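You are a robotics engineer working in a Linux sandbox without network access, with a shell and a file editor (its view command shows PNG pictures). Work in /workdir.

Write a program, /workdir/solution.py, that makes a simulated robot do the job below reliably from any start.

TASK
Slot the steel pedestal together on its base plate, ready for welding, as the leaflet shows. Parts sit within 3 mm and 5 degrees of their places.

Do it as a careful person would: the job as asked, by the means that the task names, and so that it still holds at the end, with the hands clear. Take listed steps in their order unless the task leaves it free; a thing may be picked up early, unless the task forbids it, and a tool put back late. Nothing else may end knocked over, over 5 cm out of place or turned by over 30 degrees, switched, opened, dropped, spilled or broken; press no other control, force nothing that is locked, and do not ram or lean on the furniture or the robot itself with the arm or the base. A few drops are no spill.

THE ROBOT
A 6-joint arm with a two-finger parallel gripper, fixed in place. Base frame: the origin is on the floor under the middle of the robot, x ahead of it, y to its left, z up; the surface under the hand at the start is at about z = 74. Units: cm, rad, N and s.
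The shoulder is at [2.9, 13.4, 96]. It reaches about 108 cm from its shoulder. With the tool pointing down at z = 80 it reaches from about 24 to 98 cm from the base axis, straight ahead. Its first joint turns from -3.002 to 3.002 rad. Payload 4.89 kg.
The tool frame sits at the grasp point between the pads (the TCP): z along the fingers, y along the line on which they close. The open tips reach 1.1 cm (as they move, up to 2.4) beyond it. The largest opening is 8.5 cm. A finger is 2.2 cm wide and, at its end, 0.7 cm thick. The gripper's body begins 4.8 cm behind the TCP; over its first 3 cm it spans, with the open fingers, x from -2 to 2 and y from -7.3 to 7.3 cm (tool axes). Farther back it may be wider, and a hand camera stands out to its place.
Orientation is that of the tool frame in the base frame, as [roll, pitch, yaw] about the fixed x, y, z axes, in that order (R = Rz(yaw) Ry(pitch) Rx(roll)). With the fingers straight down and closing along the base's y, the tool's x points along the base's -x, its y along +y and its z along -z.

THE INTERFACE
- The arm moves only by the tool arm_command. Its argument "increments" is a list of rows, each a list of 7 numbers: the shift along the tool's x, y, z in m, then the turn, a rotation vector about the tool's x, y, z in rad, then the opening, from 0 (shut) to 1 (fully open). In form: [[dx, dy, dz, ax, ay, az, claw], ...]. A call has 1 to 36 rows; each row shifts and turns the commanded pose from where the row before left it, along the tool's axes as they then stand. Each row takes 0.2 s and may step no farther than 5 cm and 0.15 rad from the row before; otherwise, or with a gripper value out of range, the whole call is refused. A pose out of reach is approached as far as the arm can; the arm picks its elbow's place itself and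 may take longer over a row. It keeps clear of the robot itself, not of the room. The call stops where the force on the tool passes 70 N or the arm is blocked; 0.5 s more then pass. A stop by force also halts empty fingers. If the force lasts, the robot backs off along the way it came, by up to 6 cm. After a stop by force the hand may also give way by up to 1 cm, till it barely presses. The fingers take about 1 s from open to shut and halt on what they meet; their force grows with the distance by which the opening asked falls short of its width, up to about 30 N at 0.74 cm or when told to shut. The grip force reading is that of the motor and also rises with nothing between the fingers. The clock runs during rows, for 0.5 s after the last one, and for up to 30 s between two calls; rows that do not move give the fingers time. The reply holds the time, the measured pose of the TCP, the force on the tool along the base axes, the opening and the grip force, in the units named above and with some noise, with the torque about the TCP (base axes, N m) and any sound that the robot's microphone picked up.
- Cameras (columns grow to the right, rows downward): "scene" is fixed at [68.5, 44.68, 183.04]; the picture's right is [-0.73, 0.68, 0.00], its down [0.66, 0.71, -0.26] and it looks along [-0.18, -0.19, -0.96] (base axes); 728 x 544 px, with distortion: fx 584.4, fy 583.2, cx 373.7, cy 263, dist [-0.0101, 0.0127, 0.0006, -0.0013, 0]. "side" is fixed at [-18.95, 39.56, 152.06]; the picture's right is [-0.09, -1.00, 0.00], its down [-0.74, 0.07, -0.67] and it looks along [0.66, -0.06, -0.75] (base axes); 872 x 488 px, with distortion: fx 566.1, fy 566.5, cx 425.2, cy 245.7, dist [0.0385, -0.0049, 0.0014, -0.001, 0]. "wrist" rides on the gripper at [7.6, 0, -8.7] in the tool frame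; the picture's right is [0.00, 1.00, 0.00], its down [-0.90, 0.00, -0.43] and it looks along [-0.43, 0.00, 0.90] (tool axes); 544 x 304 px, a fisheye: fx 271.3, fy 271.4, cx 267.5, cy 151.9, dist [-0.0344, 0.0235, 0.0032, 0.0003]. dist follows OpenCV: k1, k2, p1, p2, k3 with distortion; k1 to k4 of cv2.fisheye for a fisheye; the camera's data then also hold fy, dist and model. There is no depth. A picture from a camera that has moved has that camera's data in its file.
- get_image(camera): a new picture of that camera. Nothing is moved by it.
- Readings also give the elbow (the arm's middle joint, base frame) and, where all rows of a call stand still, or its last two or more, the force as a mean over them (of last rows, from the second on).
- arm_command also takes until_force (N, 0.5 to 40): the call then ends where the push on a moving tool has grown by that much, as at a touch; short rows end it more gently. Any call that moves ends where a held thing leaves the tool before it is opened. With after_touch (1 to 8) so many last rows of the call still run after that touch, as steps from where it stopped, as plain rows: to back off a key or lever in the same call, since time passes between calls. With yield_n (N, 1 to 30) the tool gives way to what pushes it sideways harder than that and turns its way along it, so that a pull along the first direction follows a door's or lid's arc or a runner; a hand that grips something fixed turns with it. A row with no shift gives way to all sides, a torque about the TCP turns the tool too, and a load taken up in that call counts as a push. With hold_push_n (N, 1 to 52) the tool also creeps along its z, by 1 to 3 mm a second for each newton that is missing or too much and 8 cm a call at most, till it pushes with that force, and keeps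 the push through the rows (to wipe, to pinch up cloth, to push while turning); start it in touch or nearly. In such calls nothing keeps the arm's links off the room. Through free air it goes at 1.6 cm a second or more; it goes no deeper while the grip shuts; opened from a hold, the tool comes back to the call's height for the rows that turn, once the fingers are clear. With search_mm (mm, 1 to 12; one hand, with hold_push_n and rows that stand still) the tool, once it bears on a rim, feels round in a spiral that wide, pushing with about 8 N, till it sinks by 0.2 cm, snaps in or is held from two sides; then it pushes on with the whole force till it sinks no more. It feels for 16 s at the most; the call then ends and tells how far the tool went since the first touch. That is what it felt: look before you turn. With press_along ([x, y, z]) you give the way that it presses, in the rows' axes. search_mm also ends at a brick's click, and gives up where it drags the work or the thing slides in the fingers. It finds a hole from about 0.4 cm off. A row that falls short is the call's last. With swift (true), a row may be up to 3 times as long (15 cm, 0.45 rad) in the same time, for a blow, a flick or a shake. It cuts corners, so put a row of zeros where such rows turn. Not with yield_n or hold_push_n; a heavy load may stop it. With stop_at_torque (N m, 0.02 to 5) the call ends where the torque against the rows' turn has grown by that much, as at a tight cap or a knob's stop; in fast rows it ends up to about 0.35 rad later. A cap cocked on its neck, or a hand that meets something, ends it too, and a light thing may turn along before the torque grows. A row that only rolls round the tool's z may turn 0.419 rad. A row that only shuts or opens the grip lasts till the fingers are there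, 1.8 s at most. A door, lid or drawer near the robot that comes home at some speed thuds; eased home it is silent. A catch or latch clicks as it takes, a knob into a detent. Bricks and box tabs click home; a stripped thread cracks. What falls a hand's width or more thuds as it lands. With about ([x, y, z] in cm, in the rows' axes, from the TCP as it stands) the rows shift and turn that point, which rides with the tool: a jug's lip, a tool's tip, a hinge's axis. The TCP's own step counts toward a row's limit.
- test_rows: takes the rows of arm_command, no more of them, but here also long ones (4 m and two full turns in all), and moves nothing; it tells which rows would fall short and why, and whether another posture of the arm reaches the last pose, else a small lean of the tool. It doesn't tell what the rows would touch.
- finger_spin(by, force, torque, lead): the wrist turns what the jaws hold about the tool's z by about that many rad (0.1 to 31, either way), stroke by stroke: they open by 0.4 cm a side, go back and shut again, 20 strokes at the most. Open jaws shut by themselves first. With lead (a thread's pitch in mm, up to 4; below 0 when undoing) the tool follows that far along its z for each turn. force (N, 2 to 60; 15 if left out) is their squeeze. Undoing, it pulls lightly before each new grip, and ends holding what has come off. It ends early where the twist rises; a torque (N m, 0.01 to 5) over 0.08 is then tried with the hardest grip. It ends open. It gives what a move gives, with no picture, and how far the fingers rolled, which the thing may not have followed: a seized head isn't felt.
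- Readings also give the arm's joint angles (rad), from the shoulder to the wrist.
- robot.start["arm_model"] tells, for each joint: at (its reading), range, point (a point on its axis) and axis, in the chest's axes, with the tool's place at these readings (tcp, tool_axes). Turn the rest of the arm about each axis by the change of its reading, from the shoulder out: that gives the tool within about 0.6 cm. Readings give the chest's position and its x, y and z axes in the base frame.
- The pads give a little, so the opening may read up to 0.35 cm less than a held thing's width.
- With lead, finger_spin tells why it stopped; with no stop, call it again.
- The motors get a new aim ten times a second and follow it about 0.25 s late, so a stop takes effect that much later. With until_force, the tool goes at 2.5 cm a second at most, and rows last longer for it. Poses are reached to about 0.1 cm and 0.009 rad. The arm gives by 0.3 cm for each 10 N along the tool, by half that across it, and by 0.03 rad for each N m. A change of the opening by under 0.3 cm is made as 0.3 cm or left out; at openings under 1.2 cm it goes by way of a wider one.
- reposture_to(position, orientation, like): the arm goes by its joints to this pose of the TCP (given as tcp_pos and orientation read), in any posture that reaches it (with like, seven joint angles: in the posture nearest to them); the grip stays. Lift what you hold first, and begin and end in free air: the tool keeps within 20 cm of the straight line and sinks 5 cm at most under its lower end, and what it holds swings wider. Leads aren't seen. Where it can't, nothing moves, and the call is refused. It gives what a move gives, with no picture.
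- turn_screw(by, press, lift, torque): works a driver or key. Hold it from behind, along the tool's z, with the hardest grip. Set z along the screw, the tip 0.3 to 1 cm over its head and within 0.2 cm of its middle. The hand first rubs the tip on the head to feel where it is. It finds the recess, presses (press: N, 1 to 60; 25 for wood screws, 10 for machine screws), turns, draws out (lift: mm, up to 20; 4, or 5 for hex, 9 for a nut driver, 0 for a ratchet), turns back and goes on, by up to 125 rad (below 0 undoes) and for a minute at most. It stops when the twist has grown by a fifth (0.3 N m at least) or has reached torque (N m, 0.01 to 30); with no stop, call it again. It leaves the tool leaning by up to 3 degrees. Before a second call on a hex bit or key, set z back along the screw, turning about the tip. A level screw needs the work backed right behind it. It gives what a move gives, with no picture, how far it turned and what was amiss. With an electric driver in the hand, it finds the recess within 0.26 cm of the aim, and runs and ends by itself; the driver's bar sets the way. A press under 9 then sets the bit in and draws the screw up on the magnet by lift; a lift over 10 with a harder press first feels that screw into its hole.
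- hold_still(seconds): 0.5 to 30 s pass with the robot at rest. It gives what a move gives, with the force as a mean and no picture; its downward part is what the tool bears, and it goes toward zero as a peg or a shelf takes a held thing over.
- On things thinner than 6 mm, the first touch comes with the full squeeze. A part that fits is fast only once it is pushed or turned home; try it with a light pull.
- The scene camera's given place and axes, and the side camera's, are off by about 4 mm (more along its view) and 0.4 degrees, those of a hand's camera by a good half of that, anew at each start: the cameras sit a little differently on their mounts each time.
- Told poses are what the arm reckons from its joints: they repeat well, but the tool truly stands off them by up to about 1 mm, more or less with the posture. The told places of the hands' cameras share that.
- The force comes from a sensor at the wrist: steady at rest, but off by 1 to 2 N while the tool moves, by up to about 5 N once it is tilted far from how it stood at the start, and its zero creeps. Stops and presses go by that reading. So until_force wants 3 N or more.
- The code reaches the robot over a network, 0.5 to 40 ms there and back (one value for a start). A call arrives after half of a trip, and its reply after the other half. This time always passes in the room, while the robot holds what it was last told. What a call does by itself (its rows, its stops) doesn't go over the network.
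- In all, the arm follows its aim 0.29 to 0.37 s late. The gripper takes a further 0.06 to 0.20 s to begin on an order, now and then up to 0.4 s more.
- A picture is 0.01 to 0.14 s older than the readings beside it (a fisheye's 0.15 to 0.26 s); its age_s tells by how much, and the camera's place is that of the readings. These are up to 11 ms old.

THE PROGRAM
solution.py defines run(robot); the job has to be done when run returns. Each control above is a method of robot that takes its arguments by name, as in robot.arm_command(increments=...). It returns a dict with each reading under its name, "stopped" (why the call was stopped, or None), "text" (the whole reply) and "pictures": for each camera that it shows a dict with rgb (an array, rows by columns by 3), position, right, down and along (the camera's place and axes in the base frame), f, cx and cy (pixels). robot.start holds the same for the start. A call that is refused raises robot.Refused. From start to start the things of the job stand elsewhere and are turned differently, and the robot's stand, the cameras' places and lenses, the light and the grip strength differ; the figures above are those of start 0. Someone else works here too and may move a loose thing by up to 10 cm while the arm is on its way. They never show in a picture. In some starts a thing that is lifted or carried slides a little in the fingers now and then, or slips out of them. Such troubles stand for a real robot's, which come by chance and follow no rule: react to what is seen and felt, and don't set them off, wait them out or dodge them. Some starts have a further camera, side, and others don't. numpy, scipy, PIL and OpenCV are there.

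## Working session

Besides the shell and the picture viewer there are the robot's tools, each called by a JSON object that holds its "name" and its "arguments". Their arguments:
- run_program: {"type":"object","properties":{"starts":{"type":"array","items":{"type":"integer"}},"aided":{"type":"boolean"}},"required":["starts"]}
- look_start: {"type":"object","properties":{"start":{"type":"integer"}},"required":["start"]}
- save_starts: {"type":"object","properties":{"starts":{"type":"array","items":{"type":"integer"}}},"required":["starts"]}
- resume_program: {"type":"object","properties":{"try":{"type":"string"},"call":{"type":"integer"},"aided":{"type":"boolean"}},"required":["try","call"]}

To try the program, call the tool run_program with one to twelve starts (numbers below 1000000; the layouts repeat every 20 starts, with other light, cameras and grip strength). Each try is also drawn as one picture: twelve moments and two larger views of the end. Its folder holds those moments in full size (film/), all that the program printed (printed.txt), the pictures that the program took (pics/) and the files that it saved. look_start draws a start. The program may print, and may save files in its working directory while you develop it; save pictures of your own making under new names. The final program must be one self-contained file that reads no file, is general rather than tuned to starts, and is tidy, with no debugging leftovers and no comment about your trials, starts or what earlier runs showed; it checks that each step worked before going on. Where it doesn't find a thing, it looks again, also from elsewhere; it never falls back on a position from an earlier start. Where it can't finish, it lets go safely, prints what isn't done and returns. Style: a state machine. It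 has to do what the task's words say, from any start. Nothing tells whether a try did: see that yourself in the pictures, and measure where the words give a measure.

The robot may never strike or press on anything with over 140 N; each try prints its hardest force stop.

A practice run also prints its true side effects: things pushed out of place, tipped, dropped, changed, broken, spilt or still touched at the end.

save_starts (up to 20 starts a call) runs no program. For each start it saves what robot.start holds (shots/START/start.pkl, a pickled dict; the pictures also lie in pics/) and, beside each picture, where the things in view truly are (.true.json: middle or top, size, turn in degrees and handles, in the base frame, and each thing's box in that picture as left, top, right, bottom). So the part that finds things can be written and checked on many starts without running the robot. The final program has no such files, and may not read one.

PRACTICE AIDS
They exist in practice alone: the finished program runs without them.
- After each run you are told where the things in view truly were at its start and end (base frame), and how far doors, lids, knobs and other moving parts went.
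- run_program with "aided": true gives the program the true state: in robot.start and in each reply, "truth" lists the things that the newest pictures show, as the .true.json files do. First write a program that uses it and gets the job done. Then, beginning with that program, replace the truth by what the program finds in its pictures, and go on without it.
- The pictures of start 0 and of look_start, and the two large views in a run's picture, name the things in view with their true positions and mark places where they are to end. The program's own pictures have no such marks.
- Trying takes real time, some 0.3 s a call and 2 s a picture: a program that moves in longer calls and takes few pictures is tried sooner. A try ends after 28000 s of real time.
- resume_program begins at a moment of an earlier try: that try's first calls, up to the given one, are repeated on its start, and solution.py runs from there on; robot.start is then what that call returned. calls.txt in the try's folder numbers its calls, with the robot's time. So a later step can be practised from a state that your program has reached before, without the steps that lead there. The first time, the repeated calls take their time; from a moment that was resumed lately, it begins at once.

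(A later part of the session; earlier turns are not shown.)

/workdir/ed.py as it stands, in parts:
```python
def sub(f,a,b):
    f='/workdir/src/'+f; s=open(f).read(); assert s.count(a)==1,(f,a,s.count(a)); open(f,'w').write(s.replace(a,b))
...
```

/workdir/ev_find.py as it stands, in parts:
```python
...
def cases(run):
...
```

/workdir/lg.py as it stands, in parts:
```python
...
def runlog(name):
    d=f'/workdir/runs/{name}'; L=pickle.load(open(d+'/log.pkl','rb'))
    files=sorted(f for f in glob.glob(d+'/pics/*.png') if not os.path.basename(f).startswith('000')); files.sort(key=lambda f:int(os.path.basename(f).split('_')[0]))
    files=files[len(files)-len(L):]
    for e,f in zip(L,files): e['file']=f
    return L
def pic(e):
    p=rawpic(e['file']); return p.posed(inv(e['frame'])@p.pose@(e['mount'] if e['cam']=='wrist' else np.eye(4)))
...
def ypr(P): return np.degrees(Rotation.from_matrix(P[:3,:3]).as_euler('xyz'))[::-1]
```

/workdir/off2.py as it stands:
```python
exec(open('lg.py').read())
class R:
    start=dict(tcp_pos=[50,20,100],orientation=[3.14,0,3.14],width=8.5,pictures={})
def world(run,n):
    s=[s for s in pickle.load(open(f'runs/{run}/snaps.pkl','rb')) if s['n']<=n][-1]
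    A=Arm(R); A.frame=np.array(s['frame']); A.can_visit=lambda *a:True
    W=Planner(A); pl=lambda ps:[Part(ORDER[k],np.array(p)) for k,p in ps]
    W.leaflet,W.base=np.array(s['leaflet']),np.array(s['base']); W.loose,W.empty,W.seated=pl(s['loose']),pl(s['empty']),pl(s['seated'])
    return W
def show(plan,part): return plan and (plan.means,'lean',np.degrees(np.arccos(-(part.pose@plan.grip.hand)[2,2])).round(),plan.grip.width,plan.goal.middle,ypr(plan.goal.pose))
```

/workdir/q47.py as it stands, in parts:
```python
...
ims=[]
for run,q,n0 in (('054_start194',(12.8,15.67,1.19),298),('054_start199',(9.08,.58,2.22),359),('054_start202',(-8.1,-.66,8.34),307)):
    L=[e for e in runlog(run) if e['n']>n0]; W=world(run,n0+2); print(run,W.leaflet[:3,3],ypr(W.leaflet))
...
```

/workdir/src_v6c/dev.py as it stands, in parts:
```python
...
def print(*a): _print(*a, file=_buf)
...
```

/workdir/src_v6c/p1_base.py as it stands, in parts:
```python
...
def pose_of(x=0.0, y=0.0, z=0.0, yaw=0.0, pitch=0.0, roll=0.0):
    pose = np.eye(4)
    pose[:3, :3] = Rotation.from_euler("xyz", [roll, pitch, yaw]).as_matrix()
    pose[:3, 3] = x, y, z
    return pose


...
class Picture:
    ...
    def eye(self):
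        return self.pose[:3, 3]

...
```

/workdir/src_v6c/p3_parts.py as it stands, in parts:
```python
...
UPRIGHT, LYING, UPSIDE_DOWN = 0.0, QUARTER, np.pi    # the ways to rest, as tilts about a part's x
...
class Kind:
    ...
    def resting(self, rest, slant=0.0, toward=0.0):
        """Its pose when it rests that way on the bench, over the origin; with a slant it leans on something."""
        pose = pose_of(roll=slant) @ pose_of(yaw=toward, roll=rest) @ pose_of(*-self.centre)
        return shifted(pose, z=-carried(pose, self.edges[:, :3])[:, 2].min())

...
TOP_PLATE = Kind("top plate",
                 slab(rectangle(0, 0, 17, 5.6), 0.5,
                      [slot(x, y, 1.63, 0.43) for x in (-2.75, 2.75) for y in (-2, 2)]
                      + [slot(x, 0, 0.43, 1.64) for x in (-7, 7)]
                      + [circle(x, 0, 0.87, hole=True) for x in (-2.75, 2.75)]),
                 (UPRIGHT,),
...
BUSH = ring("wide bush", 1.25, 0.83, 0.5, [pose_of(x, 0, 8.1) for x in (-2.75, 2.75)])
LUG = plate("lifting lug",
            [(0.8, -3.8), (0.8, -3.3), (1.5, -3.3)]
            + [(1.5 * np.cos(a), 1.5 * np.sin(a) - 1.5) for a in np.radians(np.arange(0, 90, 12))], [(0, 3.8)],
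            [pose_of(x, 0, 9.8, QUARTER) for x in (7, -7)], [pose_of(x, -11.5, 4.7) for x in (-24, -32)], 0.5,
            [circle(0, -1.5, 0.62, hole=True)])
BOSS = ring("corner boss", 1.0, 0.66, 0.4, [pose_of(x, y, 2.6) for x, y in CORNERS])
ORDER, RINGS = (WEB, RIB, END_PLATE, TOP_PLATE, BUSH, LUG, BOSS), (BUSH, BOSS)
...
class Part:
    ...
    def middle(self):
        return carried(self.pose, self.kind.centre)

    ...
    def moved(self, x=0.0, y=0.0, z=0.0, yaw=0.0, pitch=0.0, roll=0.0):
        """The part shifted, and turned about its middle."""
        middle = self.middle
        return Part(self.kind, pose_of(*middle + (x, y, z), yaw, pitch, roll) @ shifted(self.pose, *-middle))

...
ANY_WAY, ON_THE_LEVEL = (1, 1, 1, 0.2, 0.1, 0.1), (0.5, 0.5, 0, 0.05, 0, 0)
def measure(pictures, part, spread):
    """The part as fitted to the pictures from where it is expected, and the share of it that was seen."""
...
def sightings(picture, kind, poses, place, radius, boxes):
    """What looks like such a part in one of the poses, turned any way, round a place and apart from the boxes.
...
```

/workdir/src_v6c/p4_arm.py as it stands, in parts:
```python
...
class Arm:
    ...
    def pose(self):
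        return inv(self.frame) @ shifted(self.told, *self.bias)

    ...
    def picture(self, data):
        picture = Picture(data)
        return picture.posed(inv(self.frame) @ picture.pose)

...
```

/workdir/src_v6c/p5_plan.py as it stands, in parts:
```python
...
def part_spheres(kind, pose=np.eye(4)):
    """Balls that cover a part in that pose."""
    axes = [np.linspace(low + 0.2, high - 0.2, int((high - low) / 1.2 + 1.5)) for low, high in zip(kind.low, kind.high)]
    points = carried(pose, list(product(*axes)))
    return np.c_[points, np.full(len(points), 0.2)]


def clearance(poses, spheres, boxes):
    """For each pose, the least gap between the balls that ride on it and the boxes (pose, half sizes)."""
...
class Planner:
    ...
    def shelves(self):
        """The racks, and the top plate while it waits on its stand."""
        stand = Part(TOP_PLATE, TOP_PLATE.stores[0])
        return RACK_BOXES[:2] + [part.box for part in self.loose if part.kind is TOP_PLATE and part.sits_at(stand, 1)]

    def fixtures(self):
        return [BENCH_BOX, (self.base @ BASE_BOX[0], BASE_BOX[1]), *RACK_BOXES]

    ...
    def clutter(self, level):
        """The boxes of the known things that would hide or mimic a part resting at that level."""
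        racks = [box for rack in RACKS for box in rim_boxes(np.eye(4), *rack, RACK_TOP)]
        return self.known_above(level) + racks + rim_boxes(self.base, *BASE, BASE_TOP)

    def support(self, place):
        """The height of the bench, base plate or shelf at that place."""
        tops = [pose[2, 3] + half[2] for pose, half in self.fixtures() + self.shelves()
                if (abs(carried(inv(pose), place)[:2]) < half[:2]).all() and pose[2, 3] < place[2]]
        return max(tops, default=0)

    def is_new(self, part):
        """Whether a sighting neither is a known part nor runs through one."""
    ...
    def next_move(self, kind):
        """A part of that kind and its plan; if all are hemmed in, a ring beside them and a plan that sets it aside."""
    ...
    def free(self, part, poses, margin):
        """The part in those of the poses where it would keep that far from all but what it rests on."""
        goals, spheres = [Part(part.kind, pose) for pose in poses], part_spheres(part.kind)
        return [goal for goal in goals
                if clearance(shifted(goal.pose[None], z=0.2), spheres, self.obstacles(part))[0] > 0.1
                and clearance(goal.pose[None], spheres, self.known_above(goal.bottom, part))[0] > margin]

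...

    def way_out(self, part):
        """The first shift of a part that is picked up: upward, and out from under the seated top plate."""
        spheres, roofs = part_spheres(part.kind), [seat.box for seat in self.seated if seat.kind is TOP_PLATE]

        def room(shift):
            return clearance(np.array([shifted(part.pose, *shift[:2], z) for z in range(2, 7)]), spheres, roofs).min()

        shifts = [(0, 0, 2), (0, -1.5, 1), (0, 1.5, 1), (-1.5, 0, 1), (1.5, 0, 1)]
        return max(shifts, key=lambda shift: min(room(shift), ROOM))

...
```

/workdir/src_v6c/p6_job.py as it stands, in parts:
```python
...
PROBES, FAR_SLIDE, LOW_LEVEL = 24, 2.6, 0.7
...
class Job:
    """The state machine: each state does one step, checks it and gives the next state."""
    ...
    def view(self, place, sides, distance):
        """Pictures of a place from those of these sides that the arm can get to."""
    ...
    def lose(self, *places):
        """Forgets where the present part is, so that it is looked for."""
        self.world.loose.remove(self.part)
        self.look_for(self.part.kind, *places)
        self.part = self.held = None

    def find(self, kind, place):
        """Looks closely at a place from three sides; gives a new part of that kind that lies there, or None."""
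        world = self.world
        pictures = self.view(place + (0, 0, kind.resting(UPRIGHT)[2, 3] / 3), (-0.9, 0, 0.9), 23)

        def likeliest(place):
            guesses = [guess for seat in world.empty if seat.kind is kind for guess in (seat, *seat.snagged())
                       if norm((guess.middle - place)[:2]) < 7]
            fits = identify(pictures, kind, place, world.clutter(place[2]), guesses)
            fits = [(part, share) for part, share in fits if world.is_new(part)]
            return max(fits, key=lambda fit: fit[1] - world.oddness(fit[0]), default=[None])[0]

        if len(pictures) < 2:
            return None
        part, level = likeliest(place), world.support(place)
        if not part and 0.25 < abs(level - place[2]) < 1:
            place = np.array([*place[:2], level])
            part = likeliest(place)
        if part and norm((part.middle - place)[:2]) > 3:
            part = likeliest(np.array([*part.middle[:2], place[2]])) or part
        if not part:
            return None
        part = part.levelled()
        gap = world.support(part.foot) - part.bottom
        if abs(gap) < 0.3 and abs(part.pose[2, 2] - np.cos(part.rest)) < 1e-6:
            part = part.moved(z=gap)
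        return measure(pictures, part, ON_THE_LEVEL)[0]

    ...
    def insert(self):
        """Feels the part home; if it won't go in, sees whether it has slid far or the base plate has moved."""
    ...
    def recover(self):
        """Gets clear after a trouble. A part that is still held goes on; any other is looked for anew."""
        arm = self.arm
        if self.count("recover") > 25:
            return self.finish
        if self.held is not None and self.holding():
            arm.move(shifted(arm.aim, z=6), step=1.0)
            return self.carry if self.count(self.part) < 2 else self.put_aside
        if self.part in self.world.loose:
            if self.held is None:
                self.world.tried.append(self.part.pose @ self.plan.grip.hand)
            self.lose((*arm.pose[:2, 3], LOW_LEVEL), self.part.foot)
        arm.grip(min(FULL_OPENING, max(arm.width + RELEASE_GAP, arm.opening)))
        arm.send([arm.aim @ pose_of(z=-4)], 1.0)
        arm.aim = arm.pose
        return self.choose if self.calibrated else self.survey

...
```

View /workdir/v/a.png

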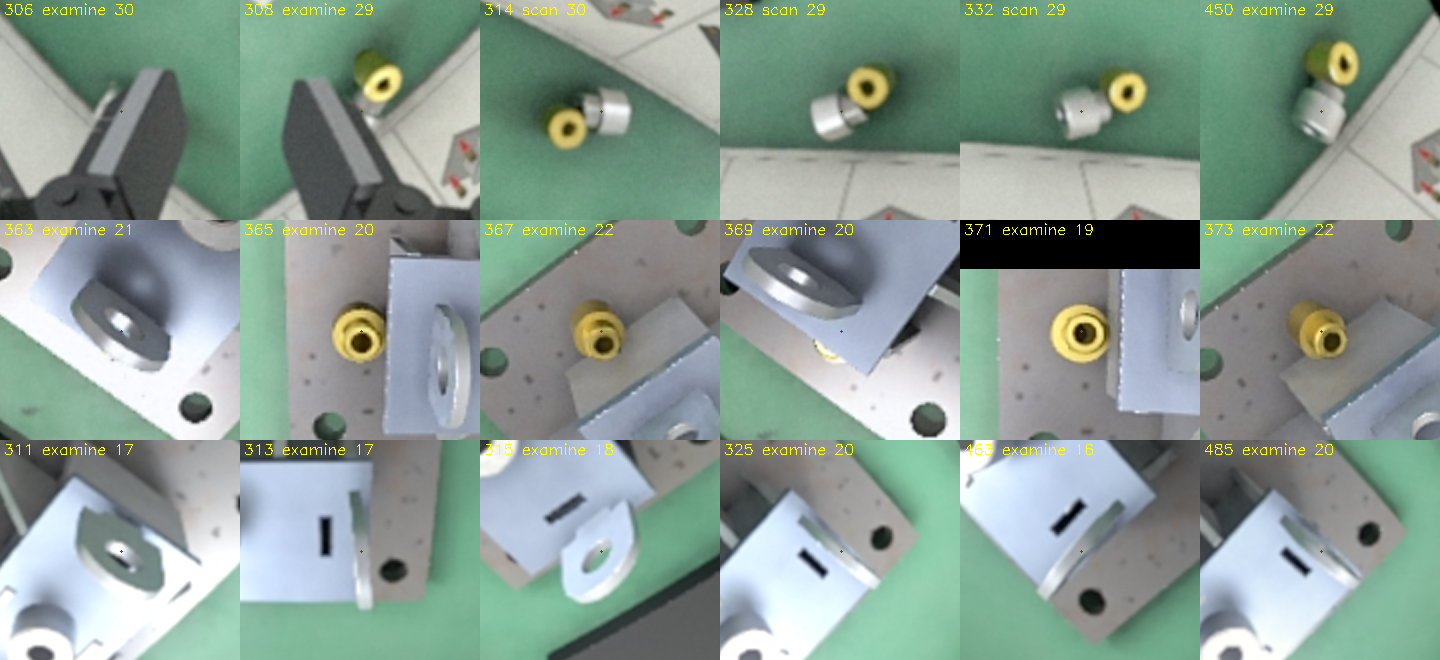

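```bash
cd /workdir && export OMP_NUM_THREADS=1 && cat > q48.py <<'EOF'
exec(open('off2.py').read())
def find(run,n0,ns,kind,place):
    E=[e for e in runlog(run) if e['n'] in ns]
    J=Job.__new__(Job); W=J.world=world(run,n0); J.view=lambda *a:[pic(e) for e in E]
    p=J.find(kind,np.array(place,float)); print(run,ns,place,p and (p.middle,ypr(p.pose)))
    if p:
        W.loose.insert(0,p); q,plan=W.next_move(kind); print('  ',q is p,show(plan,q))
        plan=W.plan(p); print('  own plan',show(plan,p))
find('054_start202',309,(311,313,315),LUG,(-7,0,6.2))
find('054_start202',309,(459,461,463),LUG,(-7,0,6.2))
find('054_start199',361,(365,367),BOSS,(10.3,5.1,.7))
find('054_start199',361,(431,433),BOSS,(9.2,.8,.7))
run='054_start194'; W=world(run,300); q=np.array([12.8,15.67,1.19])
ly=looks_yellow
for e in runlog(run):
    if e['n'] in (314,328,332,408):
        p=pic(e)
        for boxes in (W.clutter(.7),[]):
            for yel in (ly,lambda *a:False):
                looks_yellow=yel
                S=[(round(float(s),2),t.middle.round(1).tolist(),round(t.rest,1)) for s,t in sightings(p,BUSH,map(BUSH.resting,BUSH.rests),np.array([13,15,.7]),5,boxes) if norm((t.middle-q)[:2])<1.5]
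                print(e['n'],len(boxes),yel is ly,S[:2])
looks_yellow=ly
find(run,300,(314,328,332),BUSH,(12.8,15.6,.7))
EOF
python3 q48.py; grep -A1 "\[328\]\|\[332\]\|\[314\]" runs/054_start194/full.txt | cut -c1-200
```

```text
054_start202 (311, 313, 315) (-7, 0, 6.2) None
054_start202 (459, 461, 463) (-7, 0, 6.2) None
054_start199 (365, 367) (10.3, 5.1, 0.7) (array([9.19 , 0.688, 2.25 ]), array([ -3.726,   0.   , 180.   ]))
   True ('grasp', 'lean', np.float64(45.0), 2.0, array([  0.  , -14.  ,   0.97]), array([  0., -90., 180.]))
  own plan ('grasp', 'lean', np.float64(45.0), 2.0, array([  0.  , -14.  ,   0.97]), array([  0., -90., 180.]))
054_start199 (431, 433) (9.2, 0.8, 0.7) (array([9.213, 0.678, 2.25 ]), array([  -0.004,   -0.   , -180.   ]))
   True ('grasp', 'lean', np.float64(45.0), 2.0, array([  0.  , -14.  ,   0.97]), array([  0., -90., 180.]))
  own plan ('grasp', 'lean', np.float64(45.0), 2.0, array([  0.  , -14.  ,   0.97]), array([  0., -90., 180.]))
314 30 True [(0.21, [13.2, 15.8, 1.9], 1.6), (0.16, [13.2, 14.7, 2.0], 0.0)]
314 30 False [(0.21, [13.2, 15.8, 1.9], 1.6), (0.16, [13.2, 14.7, 2.0], 0.0)]
314 0 True [(0.62, [12.4, 15.8, 1.9], 1.6), (0.41, [12.7, 15.8, 2.0], 3.1)]
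314 0 False [(0.62, [12.4, 15.8, 1.9], 1.6), (0.41, [12.7, 15.8, 2.0], 3.1)]
328 30 True [(0.37, [12.4, 15.6, 1.9], 1.6), (0.22, [12.8, 15.4, 2.0], 3.1)]
328 30 False [(0.37, [12.4, 15.6, 1.9], 1.6), (0.22, [12.8, 15.4, 2.0], 3.1)]
328 0 True [(0.59, [13.3, 15.8, 1.9], 1.6), (0.37, [12.8, 15.6, 2.0], 3.1)]
328 0 False [(0.59, [13.3, 15.8, 1.9], 1.6), (0.57, [12.4, 15.4, 1.9], 1.6)]
332 30 True [(0.37, [13.4, 15.2, 1.9], 1.6), (0.24, [13.3, 14.8, 2.0], 0.0)]
332 30 False [(0.37, [13.4, 15.2, 1.9], 1.6), (0.24, [13.3, 14.8, 2.0], 0.0)]
332 0 True [(0.65, [13.0, 15.6, 1.9], 1.6), (0.4, [13.4, 15.4, 2.0], 3.1)]
332 0 False [(0.65, [13.0, 15.6, 1.9], 1.6), (0.4, [13.4, 15.4, 2.0], 3.1)]
408 30 True []
408 30 False []
408 0 True [(0.6, [12.7, 15.2, 1.9], 1.6), (0.31, [13.3, 14.7, 2.0], 3.1)]
408 0 False [(0.6, [12.7, 15.2, 1.9], 1.6), (0.31, [13.3, 14.7, 2.0], 3.1)]
054_start194 (314, 328, 332) (12.8, 15.6, 0.7) (array([12.664, 15.674,  1.22 ]), array([108.562,  -0.   ,  90.   ]))
   True ('drag', 'lean', np.float64(34.0), 0, array([14.255, 10.934,  1.22 ]), array([108.562,   0.   ,  90.   ]))
  own plan ('drag', 'lean', np.float64(34.0), 0, array([14.255, 10.934,  1.22 ]), array([108.562,   0.   ,  90.   ]))
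   [314] pic wrist tcp [0.53, 9.66, 18.19] 
     sightings ('wide bush', [(0.35, [9.0, 6.0], 0.0), (0.34, [-10.0, 6.0], 0.0), (0.29, [-9.0, -8.0], 1.6), (0.28, [-10.0, -8.0], 1.6), (0.27, [13.0, 2.0], 1.6)])
--
   [328] pic wrist tcp [2.01, 16.19, 18.11] 
     sightings ('wide bush', [(0.35, [12.0, 16.0], 1.6), (0.2, [13.0, 16.0], 3.1), (0.17, [12.0, 16.0], 0.0), (0.16, [-11.0, 12.0], 1.6), (0.16, [12.0, 16.0], 3.1)])
--
   [332] pic wrist tcp [23.97, 16.1, 18.12] 
     sightings ('wide bush', [(0.36, [13.0, 16.0], 1.6), (0.27, [36.0, 34.0], 1.6), (0.26, [35.0, 34.0], 1.6), (0.23, [13.0, 15.0], 0.0), (0.23, [34.0, 31.0], 1.6)])/workdir/q48.py:7: UserWarning: Gimbal lock detected. Setting third angle to zero since it is not possible to uniquely determine all angles.
  W.loose.insert(0,p); q,plan=W.next_move(kind); print('  ',q is p,show(plan,q))
/workdir/q48.py:8: UserWarning: Gimbal lock detected. Setting third angle to zero since it is not possible to uniquely determine all angles.
  plan=W.plan(p); print('  own plan',show(plan,p))
```

```bash
cd /workdir && export OMP_NUM_THREADS=1 && cat > q49.py <<'EOF'
exec(open('off2.py').read())
run='054_start202'; W=world(run,309); L=runlog(run)
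true=Part(LUG,pose_of(-8.1,-.66,8.34,np.radians(96))@pose_of(*-LUG.centre))
for ns in ((311,313,315),(459,461,463),(325,327,329),(337,339,341)):
    P=[pic(e) for e in L if e['n'] in ns]
    f,s=measure(P,true,ANY_WAY); print(ns,f.middle,ypr(f.pose),round(s,2),[round(float(measure([p],true,ON_THE_LEVEL)[1]),2) for p in P],W.is_new(f))
    for p in P:
        S=sightings(p,LUG,[LUG.resting(UPRIGHT)],np.array([-7,0,6.2]),4.5,W.clutter(6.2))
        print('    ',[(round(float(s),2),t.middle.round(1).tolist(),ypr(t.pose)[0].round()) for s,t in S[:3]])
EOF
python3 q49.py
```

```text
(311, 313, 315) [-8.049 -0.637  8.359] [96.287  0.003  0.046] 0.75 [0.75, 0.78, 0.72] True
     [(0.52, [-3.0, -3.8, 8.1], np.float64(39.0)), (0.44, [-7.8, -0.4, 8.1], np.float64(90.0)), (0.4, [-7.3, -3.9, 8.1], np.float64(39.0))]
     [(0.52, [-5.8, -4.5, 8.1], np.float64(90.0)), (0.37, [-7.4, -1.2, 8.1], np.float64(90.0)), (0.33, [-7.4, -2.6, 8.1], np.float64(90.0))]
     [(0.38, [-7.9, -1.5, 8.1], np.float64(129.0)), (0.37, [-8.2, -0.2, 8.1], np.float64(90.0)), (0.28, [-3.6, -4.5, 8.1], np.float64(116.0))]
(459, 461, 463) [-8.01  -0.673  8.305] [96.247  0.002 -0.793] 0.5 [0.69, 0.09, 0.66] True
     [(0.41, [-8.6, -4.4, 8.1], np.float64(26.0)), (0.37, [-4.6, -4.4, 8.1], np.float64(26.0)), (0.33, [-9.7, -3.3, 8.1], np.float64(26.0))]
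     [(0.47, [-7.2, -0.8, 8.1], np.float64(51.0)), (0.42, [-5.5, 1.5, 8.1], np.float64(51.0)), (0.42, [-10.3, -1.3, 8.1], np.float64(64.0))]
     [(0.56, [-6.0, -4.4, 8.1], np.float64(77.0)), (0.47, [-11.5, 2.8, 8.1], np.float64(103.0)), (0.38, [-7.8, -1.5, 8.1], np.float64(103.0))]
(325, 327, 329) [-7.988 -0.659  8.404] [95.982 -0.007 -1.622] 0.47 [0.81, 0.03, 0.62] True
     [(0.54, [-5.8, -4.4, 8.1], np.float64(77.0)), (0.49, [-3.4, 4.5, 8.1], np.float64(77.0)), (0.41, [-7.8, -1.5, 8.1], np.float64(103.0))]
     [(0.48, [-10.3, -0.3, 8.1], np.float64(116.0)), (0.45, [-9.4, -1.8, 8.1], np.float64(129.0)), (0.38, [-4.9, -4.5, 8.1], np.float64(116.0))]
     [(0.33, [-6.6, -2.4, 8.1], np.float64(141.0)), (0.33, [-8.2, 0.6, 8.1], np.float64(141.0)), (0.31, [-6.4, -0.8, 8.1], np.float64(141.0))]
(337, 339, 341) [-8.006 -0.662  8.342] [95.038 -0.007 -0.684] 0.65 [0.59, 0.56, 0.72] True
     [(0.5, [-6.7, -4.5, 8.1], np.float64(64.0)), (0.42, [-8.6, 3.6, 8.1], np.float64(77.0)), (0.41, [-8.4, 4.5, 8.1], np.float64(77.0))]
     [(0.52, [-7.9, -0.8, 8.1], np.float64(103.0)), (0.39, [-5.4, -4.5, 8.1], np.float64(90.0)), (0.37, [-7.3, -3.0, 8.1], np.float64(103.0))]
     [(0.46, [-8.0, -1.2, 8.1], np.float64(116.0)), (0.41, [-4.4, -4.2, 8.1], np.float64(129.0)), (0.37, [-4.0, 3.2, 8.1], np.float64(129.0))]
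```

```bash
cd /workdir && export OMP_NUM_THREADS=1 && cat > q50.py <<'EOF'
exec(open('q48.py').read().split("find('054_start202'")[0])
import warnings; warnings.simplefilter('ignore')
for ns in ((311,313,315),(459,461,463),(325,327,329),(337,339,341)):
    for z in (6.5,):
        find('054_start202',309,ns,LUG,(-7,0,z))
run='054_start202'; W=world(run,309); L=runlog(run); P=[pic(e) for e in L if e['n'] in (311,313,315)]
seat=[s for s in W.empty if s.kind is LUG and s.middle[0]<0][0]
for dx in (-1.5,-1,-.5):
    print([round(float(measure(P,seat.moved(dx,dy,.5),ANY_WAY)[1]),2) for dy in (-1.5,-1,-.5,0,.5)])
EOF
python3 q50.py
```

```text
054_start202 (311, 313, 315) (-7, 0, 6.5) (array([-8.048, -0.638,  8.36 ]), array([96.28,  0.  ,  0.  ]))
   True ('grasp', 'lean', np.float64(0.0), 0.4, array([-6.996, -0.104,  7.896]), array([90.352,  0.   ,  0.   ]))
  own plan ('grasp', 'lean', np.float64(0.0), 0.4, array([-6.996, -0.104,  7.896]), array([90.352,  0.   ,  0.   ]))
054_start202 (459, 461, 463) (-7, 0, 6.5) None
054_start202 (325, 327, 329) (-7, 0, 6.5) None
054_start202 (337, 339, 341) (-7, 0, 6.5) None
[0.23, 0.21, 0.26, 0.19, 0.14]
[0.35, 0.74, 0.75, 0.75, 0.24]
[0.22, 0.28, 0.25, 0.14, 0.11]
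```

```bash
cd /workdir && export OMP_NUM_THREADS=1 && cat > e1.py <<'EOF'
exec(open('ed.py').read())
sub('p5_plan.py','''        """The height of the bench, base plate or shelf at that place."""
        tops = [pose[2, 3] + half[2] for pose, half in self.fixtures() + self.shelves()
''','''        """The height of the bench, base plate, shelf or top plate at that place."""
        tops = [pose[2, 3] + half[2] for pose, half in self.fixtures() + self.shelves() + self.roofs()
''')
sub('p5_plan.py','''    def fixtures(self):''','''    def roofs(self):
        return [seat.box for seat in self.seated if seat.kind is TOP_PLATE]

    def fixtures(self):''')
sub('p5_plan.py','''        spheres, roofs = part_spheres(part.kind), [seat.box for seat in self.seated if seat.kind is TOP_PLATE]
''','''        spheres, roofs = part_spheres(part.kind), self.roofs()
''')
sub('p5_plan.py','''    def way_out(self, part):''','''    def in_sight(self, point, eye):
        """Whether the seated top plate leaves the view of a point free."""
        ray = np.c_[np.linspace(point, eye, 60), np.zeros(60)]
        return clearance(np.eye(4)[None], ray, self.roofs())[0] > 0.2

    def way_out(self, part):''')
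sub('p6_job.py','''        world = self.world
        pictures = self.view(place + (0, 0, kind.resting(UPRIGHT)[2, 3] / 3), (-0.9, 0, 0.9), 23)
''','''        world, point = self.world, place + (0, 0, kind.resting(UPRIGHT)[2, 3] / 3)
        pictures = self.view(point, (-0.9, 0, 0.9), 23)
        if len(clear := [picture for picture in pictures if world.in_sight(point, picture.eye)]) > 1:
            pictures = clear
''')
sub('p6_job.py','''            self.lose((*arm.pose[:2, 3], LOW_LEVEL), self.part.foot)
''','''            x, y, z = arm.pose[:3, 3]
            self.lose((x, y, LOW_LEVEL), (x, y, self.world.support((x, y, z))), self.part.foot)
''')
EOF
python3 e1.py && cat > q51.py <<'EOF'
exec(open('ev_find.py').read().split("if __name__")[0])
def differs(c):
    run,n0,ns,name,place,was=c
    if abs(place[0])>14 or abs(place[1])>9: return False
    W=world(run,n0)
    if not W.roofs(): return False
    if place[2]>5.5: return True
    kind=[k for k in ORDER if k.name==name][0]; point=np.array(place)+(0,0,kind.resting(UPRIGHT)[2,3]/3)
    E=[e for e in runlog(run) if e['n'] in ns]
    return len(E)==3 and sum(W.in_sight(point,pic(e).eye) for e in E)==2
if __name__=='__main__':
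    runs=[os.path.basename(r) for r in sorted(glob.glob('runs/0[2345]*'))]
    C=[c for r in runs for c in cases(r) if differs(c)]
    print(len(C),sum(c[5] for c in C),flush=True)
    import collections; N=collections.Counter()
    for r in Pool(2).imap(one,C):
        if r:
            N[r[0],r[-1]]+=1
            if r[0] in('BAD','miss') or r[0]=='ok' and not r[-1]: print(*r,flush=True)
    print(N)
EOF
time timeout 570 python3 q51.py
```

```text
27 3
miss 020_start33 642 corner boss [-11.1   5.6   2.2] 0 False
miss 031_start84 510 corner boss [ 9.9 -5.1  1.7] 32 False
miss 031_start84 594 corner boss [ 9.9 -5.1  1.7] 32 False
miss 054_start197 360 lifting lug [7.2 0.  7.9] 0 False
ok 054_start199 427 corner boss [-0.13 -0.09 -0.03] 180 180 False
ok 054_start202 415 lifting lug [-0.05  0.02 -0.06] 0 0 False
Counter({('none', False): 18, ('miss', False): 4, ('ok', True): 3, ('ok', False): 2})
real	0m34.856s
user	1m2.075s
sys	0m0.695s
```

```bash
cd /workdir && ls && cat build.sh && diff -r src src_v6c
```

```text
build.sh
cam.py
cw.py
e1.py
ed.py
edge.py
ev_find.py
evf.txt
exp7.py
final_v6a.py
final_v6c.py
fit1.py
fit2.py
fit3.py
fit4.py
fit5.py
he7.npy
ins.py
lg.py
mkres.py
mont.py
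off.py
off2.py
pics
pl.py
q1.py
q10.py
q11.py
q12.py
q13.py
q14.py
q15.py
q16.py
q17.py
q18.py
q19.py
q2.py
q20.py
q21.py
q22.py
q23.py
q24.py
q25.py
q26.py
q27.py
q28.py
q29.py
q3.py
q30.py
q31.py
q32.py
q33.py
q34.py
q35.py
q36.py
q37.py
q38.py
q39.py
q40.py
q41.py
q42.py
q43.py
q44.py
q45.py
q46.py
q47.py
q48.py
q49.py
q50.py
q51.py
q8.py
q9.py
r1.py
r2.py
r3.py
r4.py
r5.py
r6.py
r7.py
runs
shots
sm.py
sm2.py
solution.py
src
src_v1
src_v1b
src_v2a
src_v2b
src_v3a
src_v3b
src_v4a
src_v4b
src_v4c
src_v5a
src_v5b
src_v5c
src_v5d
src_v5e
src_v6a
src_v6b
src_v6c
start0
sum.py
t1.py
t2.py
t3.py
t4.py
t5.py
t6.py
t7.py
t8.py
truth.py
v
x_cfg.py
x_dbg.py
x_drop.py
x_frame.py
x_lim.py
x_map.py
x_mid.py
x_pat.py
x_pocket.py
x_res.py
x_scoop.py
x_stop.py
xbase.py
#!/bin/bash
# build.sh dev [extra files] | final
cd /workdir; cat src/p[1-9]_*.py > solution.py
if [ "$1" != final ]; then cat src/dev.py >> solution.py; shift; for f in "$@"; do cat $f >> solution.py; done; fi
python3 -c "import ast;ast.parse(open('solution.py').read())" && wc -l solution.py
diff -r src/p5_plan.py src_v6c/p5_plan.py
108,110d107
<     def roofs(self):
<         return [seat.box for seat in self.seated if seat.kind is TOP_PLATE]
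< 
128,129c125,126
<         """The height of the bench, base plate, shelf or top plate at that place."""
<         tops = [pose[2, 3] + half[2] for pose, half in self.fixtures() + self.shelves() + self.roofs()
---
>         """The height of the bench, base plate or shelf at that place."""
>         tops = [pose[2, 3] + half[2] for pose, half in self.fixtures() + self.shelves()
346,350d342
<     def in_sight(self, point, eye):
<         """Whether the seated top plate leaves the view of a point free."""
<         ray = np.c_[np.linspace(point, eye, 60), np.zeros(60)]
<         return clearance(np.eye(4)[None], ray, self.roofs())[0] > 0.2
< 
353c345
<         spheres, roofs = part_spheres(part.kind), self.roofs()
---
>         spheres, roofs = part_spheres(part.kind), [seat.box for seat in self.seated if seat.kind is TOP_PLATE]
diff -r src/p6_job.py src_v6c/p6_job.py
92,95c92,93
<         world, point = self.world, place + (0, 0, kind.resting(UPRIGHT)[2, 3] / 3)
<         pictures = self.view(point, (-0.9, 0, 0.9), 23)
<         if len(clear := [picture for picture in pictures if world.in_sight(point, picture.eye)]) > 1:
<             pictures = clear
---
>         world = self.world
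>         pictures = self.view(place + (0, 0, kind.resting(UPRIGHT)[2, 3] / 3), (-0.9, 0, 0.9), 23)
492,493c490
<             x, y, z = arm.pose[:3, 3]
<             self.lose((x, y, LOW_LEVEL), (x, y, self.world.support((x, y, z))), self.part.foot)
---
>             self.lose((*arm.pose[:2, 3], LOW_LEVEL), self.part.foot)
```

```bash
cd /workdir && export OMP_NUM_THREADS=1 && ./build.sh final && cp -r src src_v6d && cp solution.py final_v6d.py && awk 'length>120' solution.py; python3 -m pyflakes solution.py 2>/dev/null | head; grep -n -i -E "debug|truth|start [0-9]|trial|open\(|\.save|imwrite" solution.py | head; sed -n 85,125p src/p6_job.py; sed -n 475,510p src/p6_job.py
```

```text
1734 solution.py
        """Forgets where the present part is, so that it is looked for."""
        self.world.loose.remove(self.part)
        self.look_for(self.part.kind, *places)
        self.part = self.held = None

    def find(self, kind, place):
        """Looks closely at a place from three sides; gives a new part of that kind that lies there, or None."""
        world, point = self.world, place + (0, 0, kind.resting(UPRIGHT)[2, 3] / 3)
        pictures = self.view(point, (-0.9, 0, 0.9), 23)
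        if len(clear := [picture for picture in pictures if world.in_sight(point, picture.eye)]) > 1:
            pictures = clear

        def likeliest(place):
            guesses = [guess for seat in world.empty if seat.kind is kind for guess in (seat, *seat.snagged())
                       if norm((guess.middle - place)[:2]) < 7]
            fits = identify(pictures, kind, place, world.clutter(place[2]), guesses)
            fits = [(part, share) for part, share in fits if world.is_new(part)]
            return max(fits, key=lambda fit: fit[1] - world.oddness(fit[0]), default=[None])[0]

        if len(pictures) < 2:
            return None
        part, level = likeliest(place), world.support(place)
        if not part and 0.25 < abs(level - place[2]) < 1:
            place = np.array([*place[:2], level])
            part = likeliest(place)
        if part and norm((part.middle - place)[:2]) > 3:
            part = likeliest(np.array([*part.middle[:2], place[2]])) or part
        if not part:
            return None
        part = part.levelled()
        gap = world.support(part.foot) - part.bottom
        if abs(gap) < 0.3 and abs(part.pose[2, 2] - np.cos(part.rest)) < 1e-6:
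            part = part.moved(z=gap)
        return measure(pictures, part, ON_THE_LEVEL)[0]

    def check(self, seat, picture):
        """Sees whether a part is in its seat; if it is not seen there, it is looked for."""
        world = self.world
        if not confirm(picture, seat):
            world.seated.remove(seat)
            world.empty = sorted(world.empty + [seat], key=lambda seat: ORDER.index(seat.kind))
        """Checks once more the parts that a knock could have unseated."""
        for seat in [seat for seat in self.world.seated if seat.kind in (LUG, *RINGS)]:
            for picture in self.view(seat.middle, [0], 20):
                self.check(seat, picture)
        return self.choose

    def recover(self):
        """Gets clear after a trouble. A part that is still held goes on; any other is looked for anew."""
        arm = self.arm
        if self.count("recover") > 25:
            return self.finish
        if self.held is not None and self.holding():
            arm.move(shifted(arm.aim, z=6), step=1.0)
            return self.carry if self.count(self.part) < 2 else self.put_aside
        if self.part in self.world.loose:
            if self.held is None:
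                self.world.tried.append(self.part.pose @ self.plan.grip.hand)
            x, y, z = arm.pose[:3, 3]
            self.lose((x, y, LOW_LEVEL), (x, y, self.world.support((x, y, z))), self.part.foot)
        arm.grip(min(FULL_OPENING, max(arm.width + RELEASE_GAP, arm.opening)))
        arm.send([arm.aim @ pose_of(z=-4)], 1.0)
        arm.aim = arm.pose
        return self.choose if self.calibrated else self.survey

    def finish(self):
        """Puts down what is still held and takes the hand clear."""
        arm = self.arm
        if self.held is not None:
            arm.send([at_height(arm.aim, 2.5)], 0.3, until_force=4)
            arm.grip(min(FULL_OPENING, arm.width + RELEASE_GAP))
        arm.send([at_height(arm.aim, max(arm.aim[2, 3], 22))], 2.0)
        return None


def run(robot):
    Job(robot).run()
```

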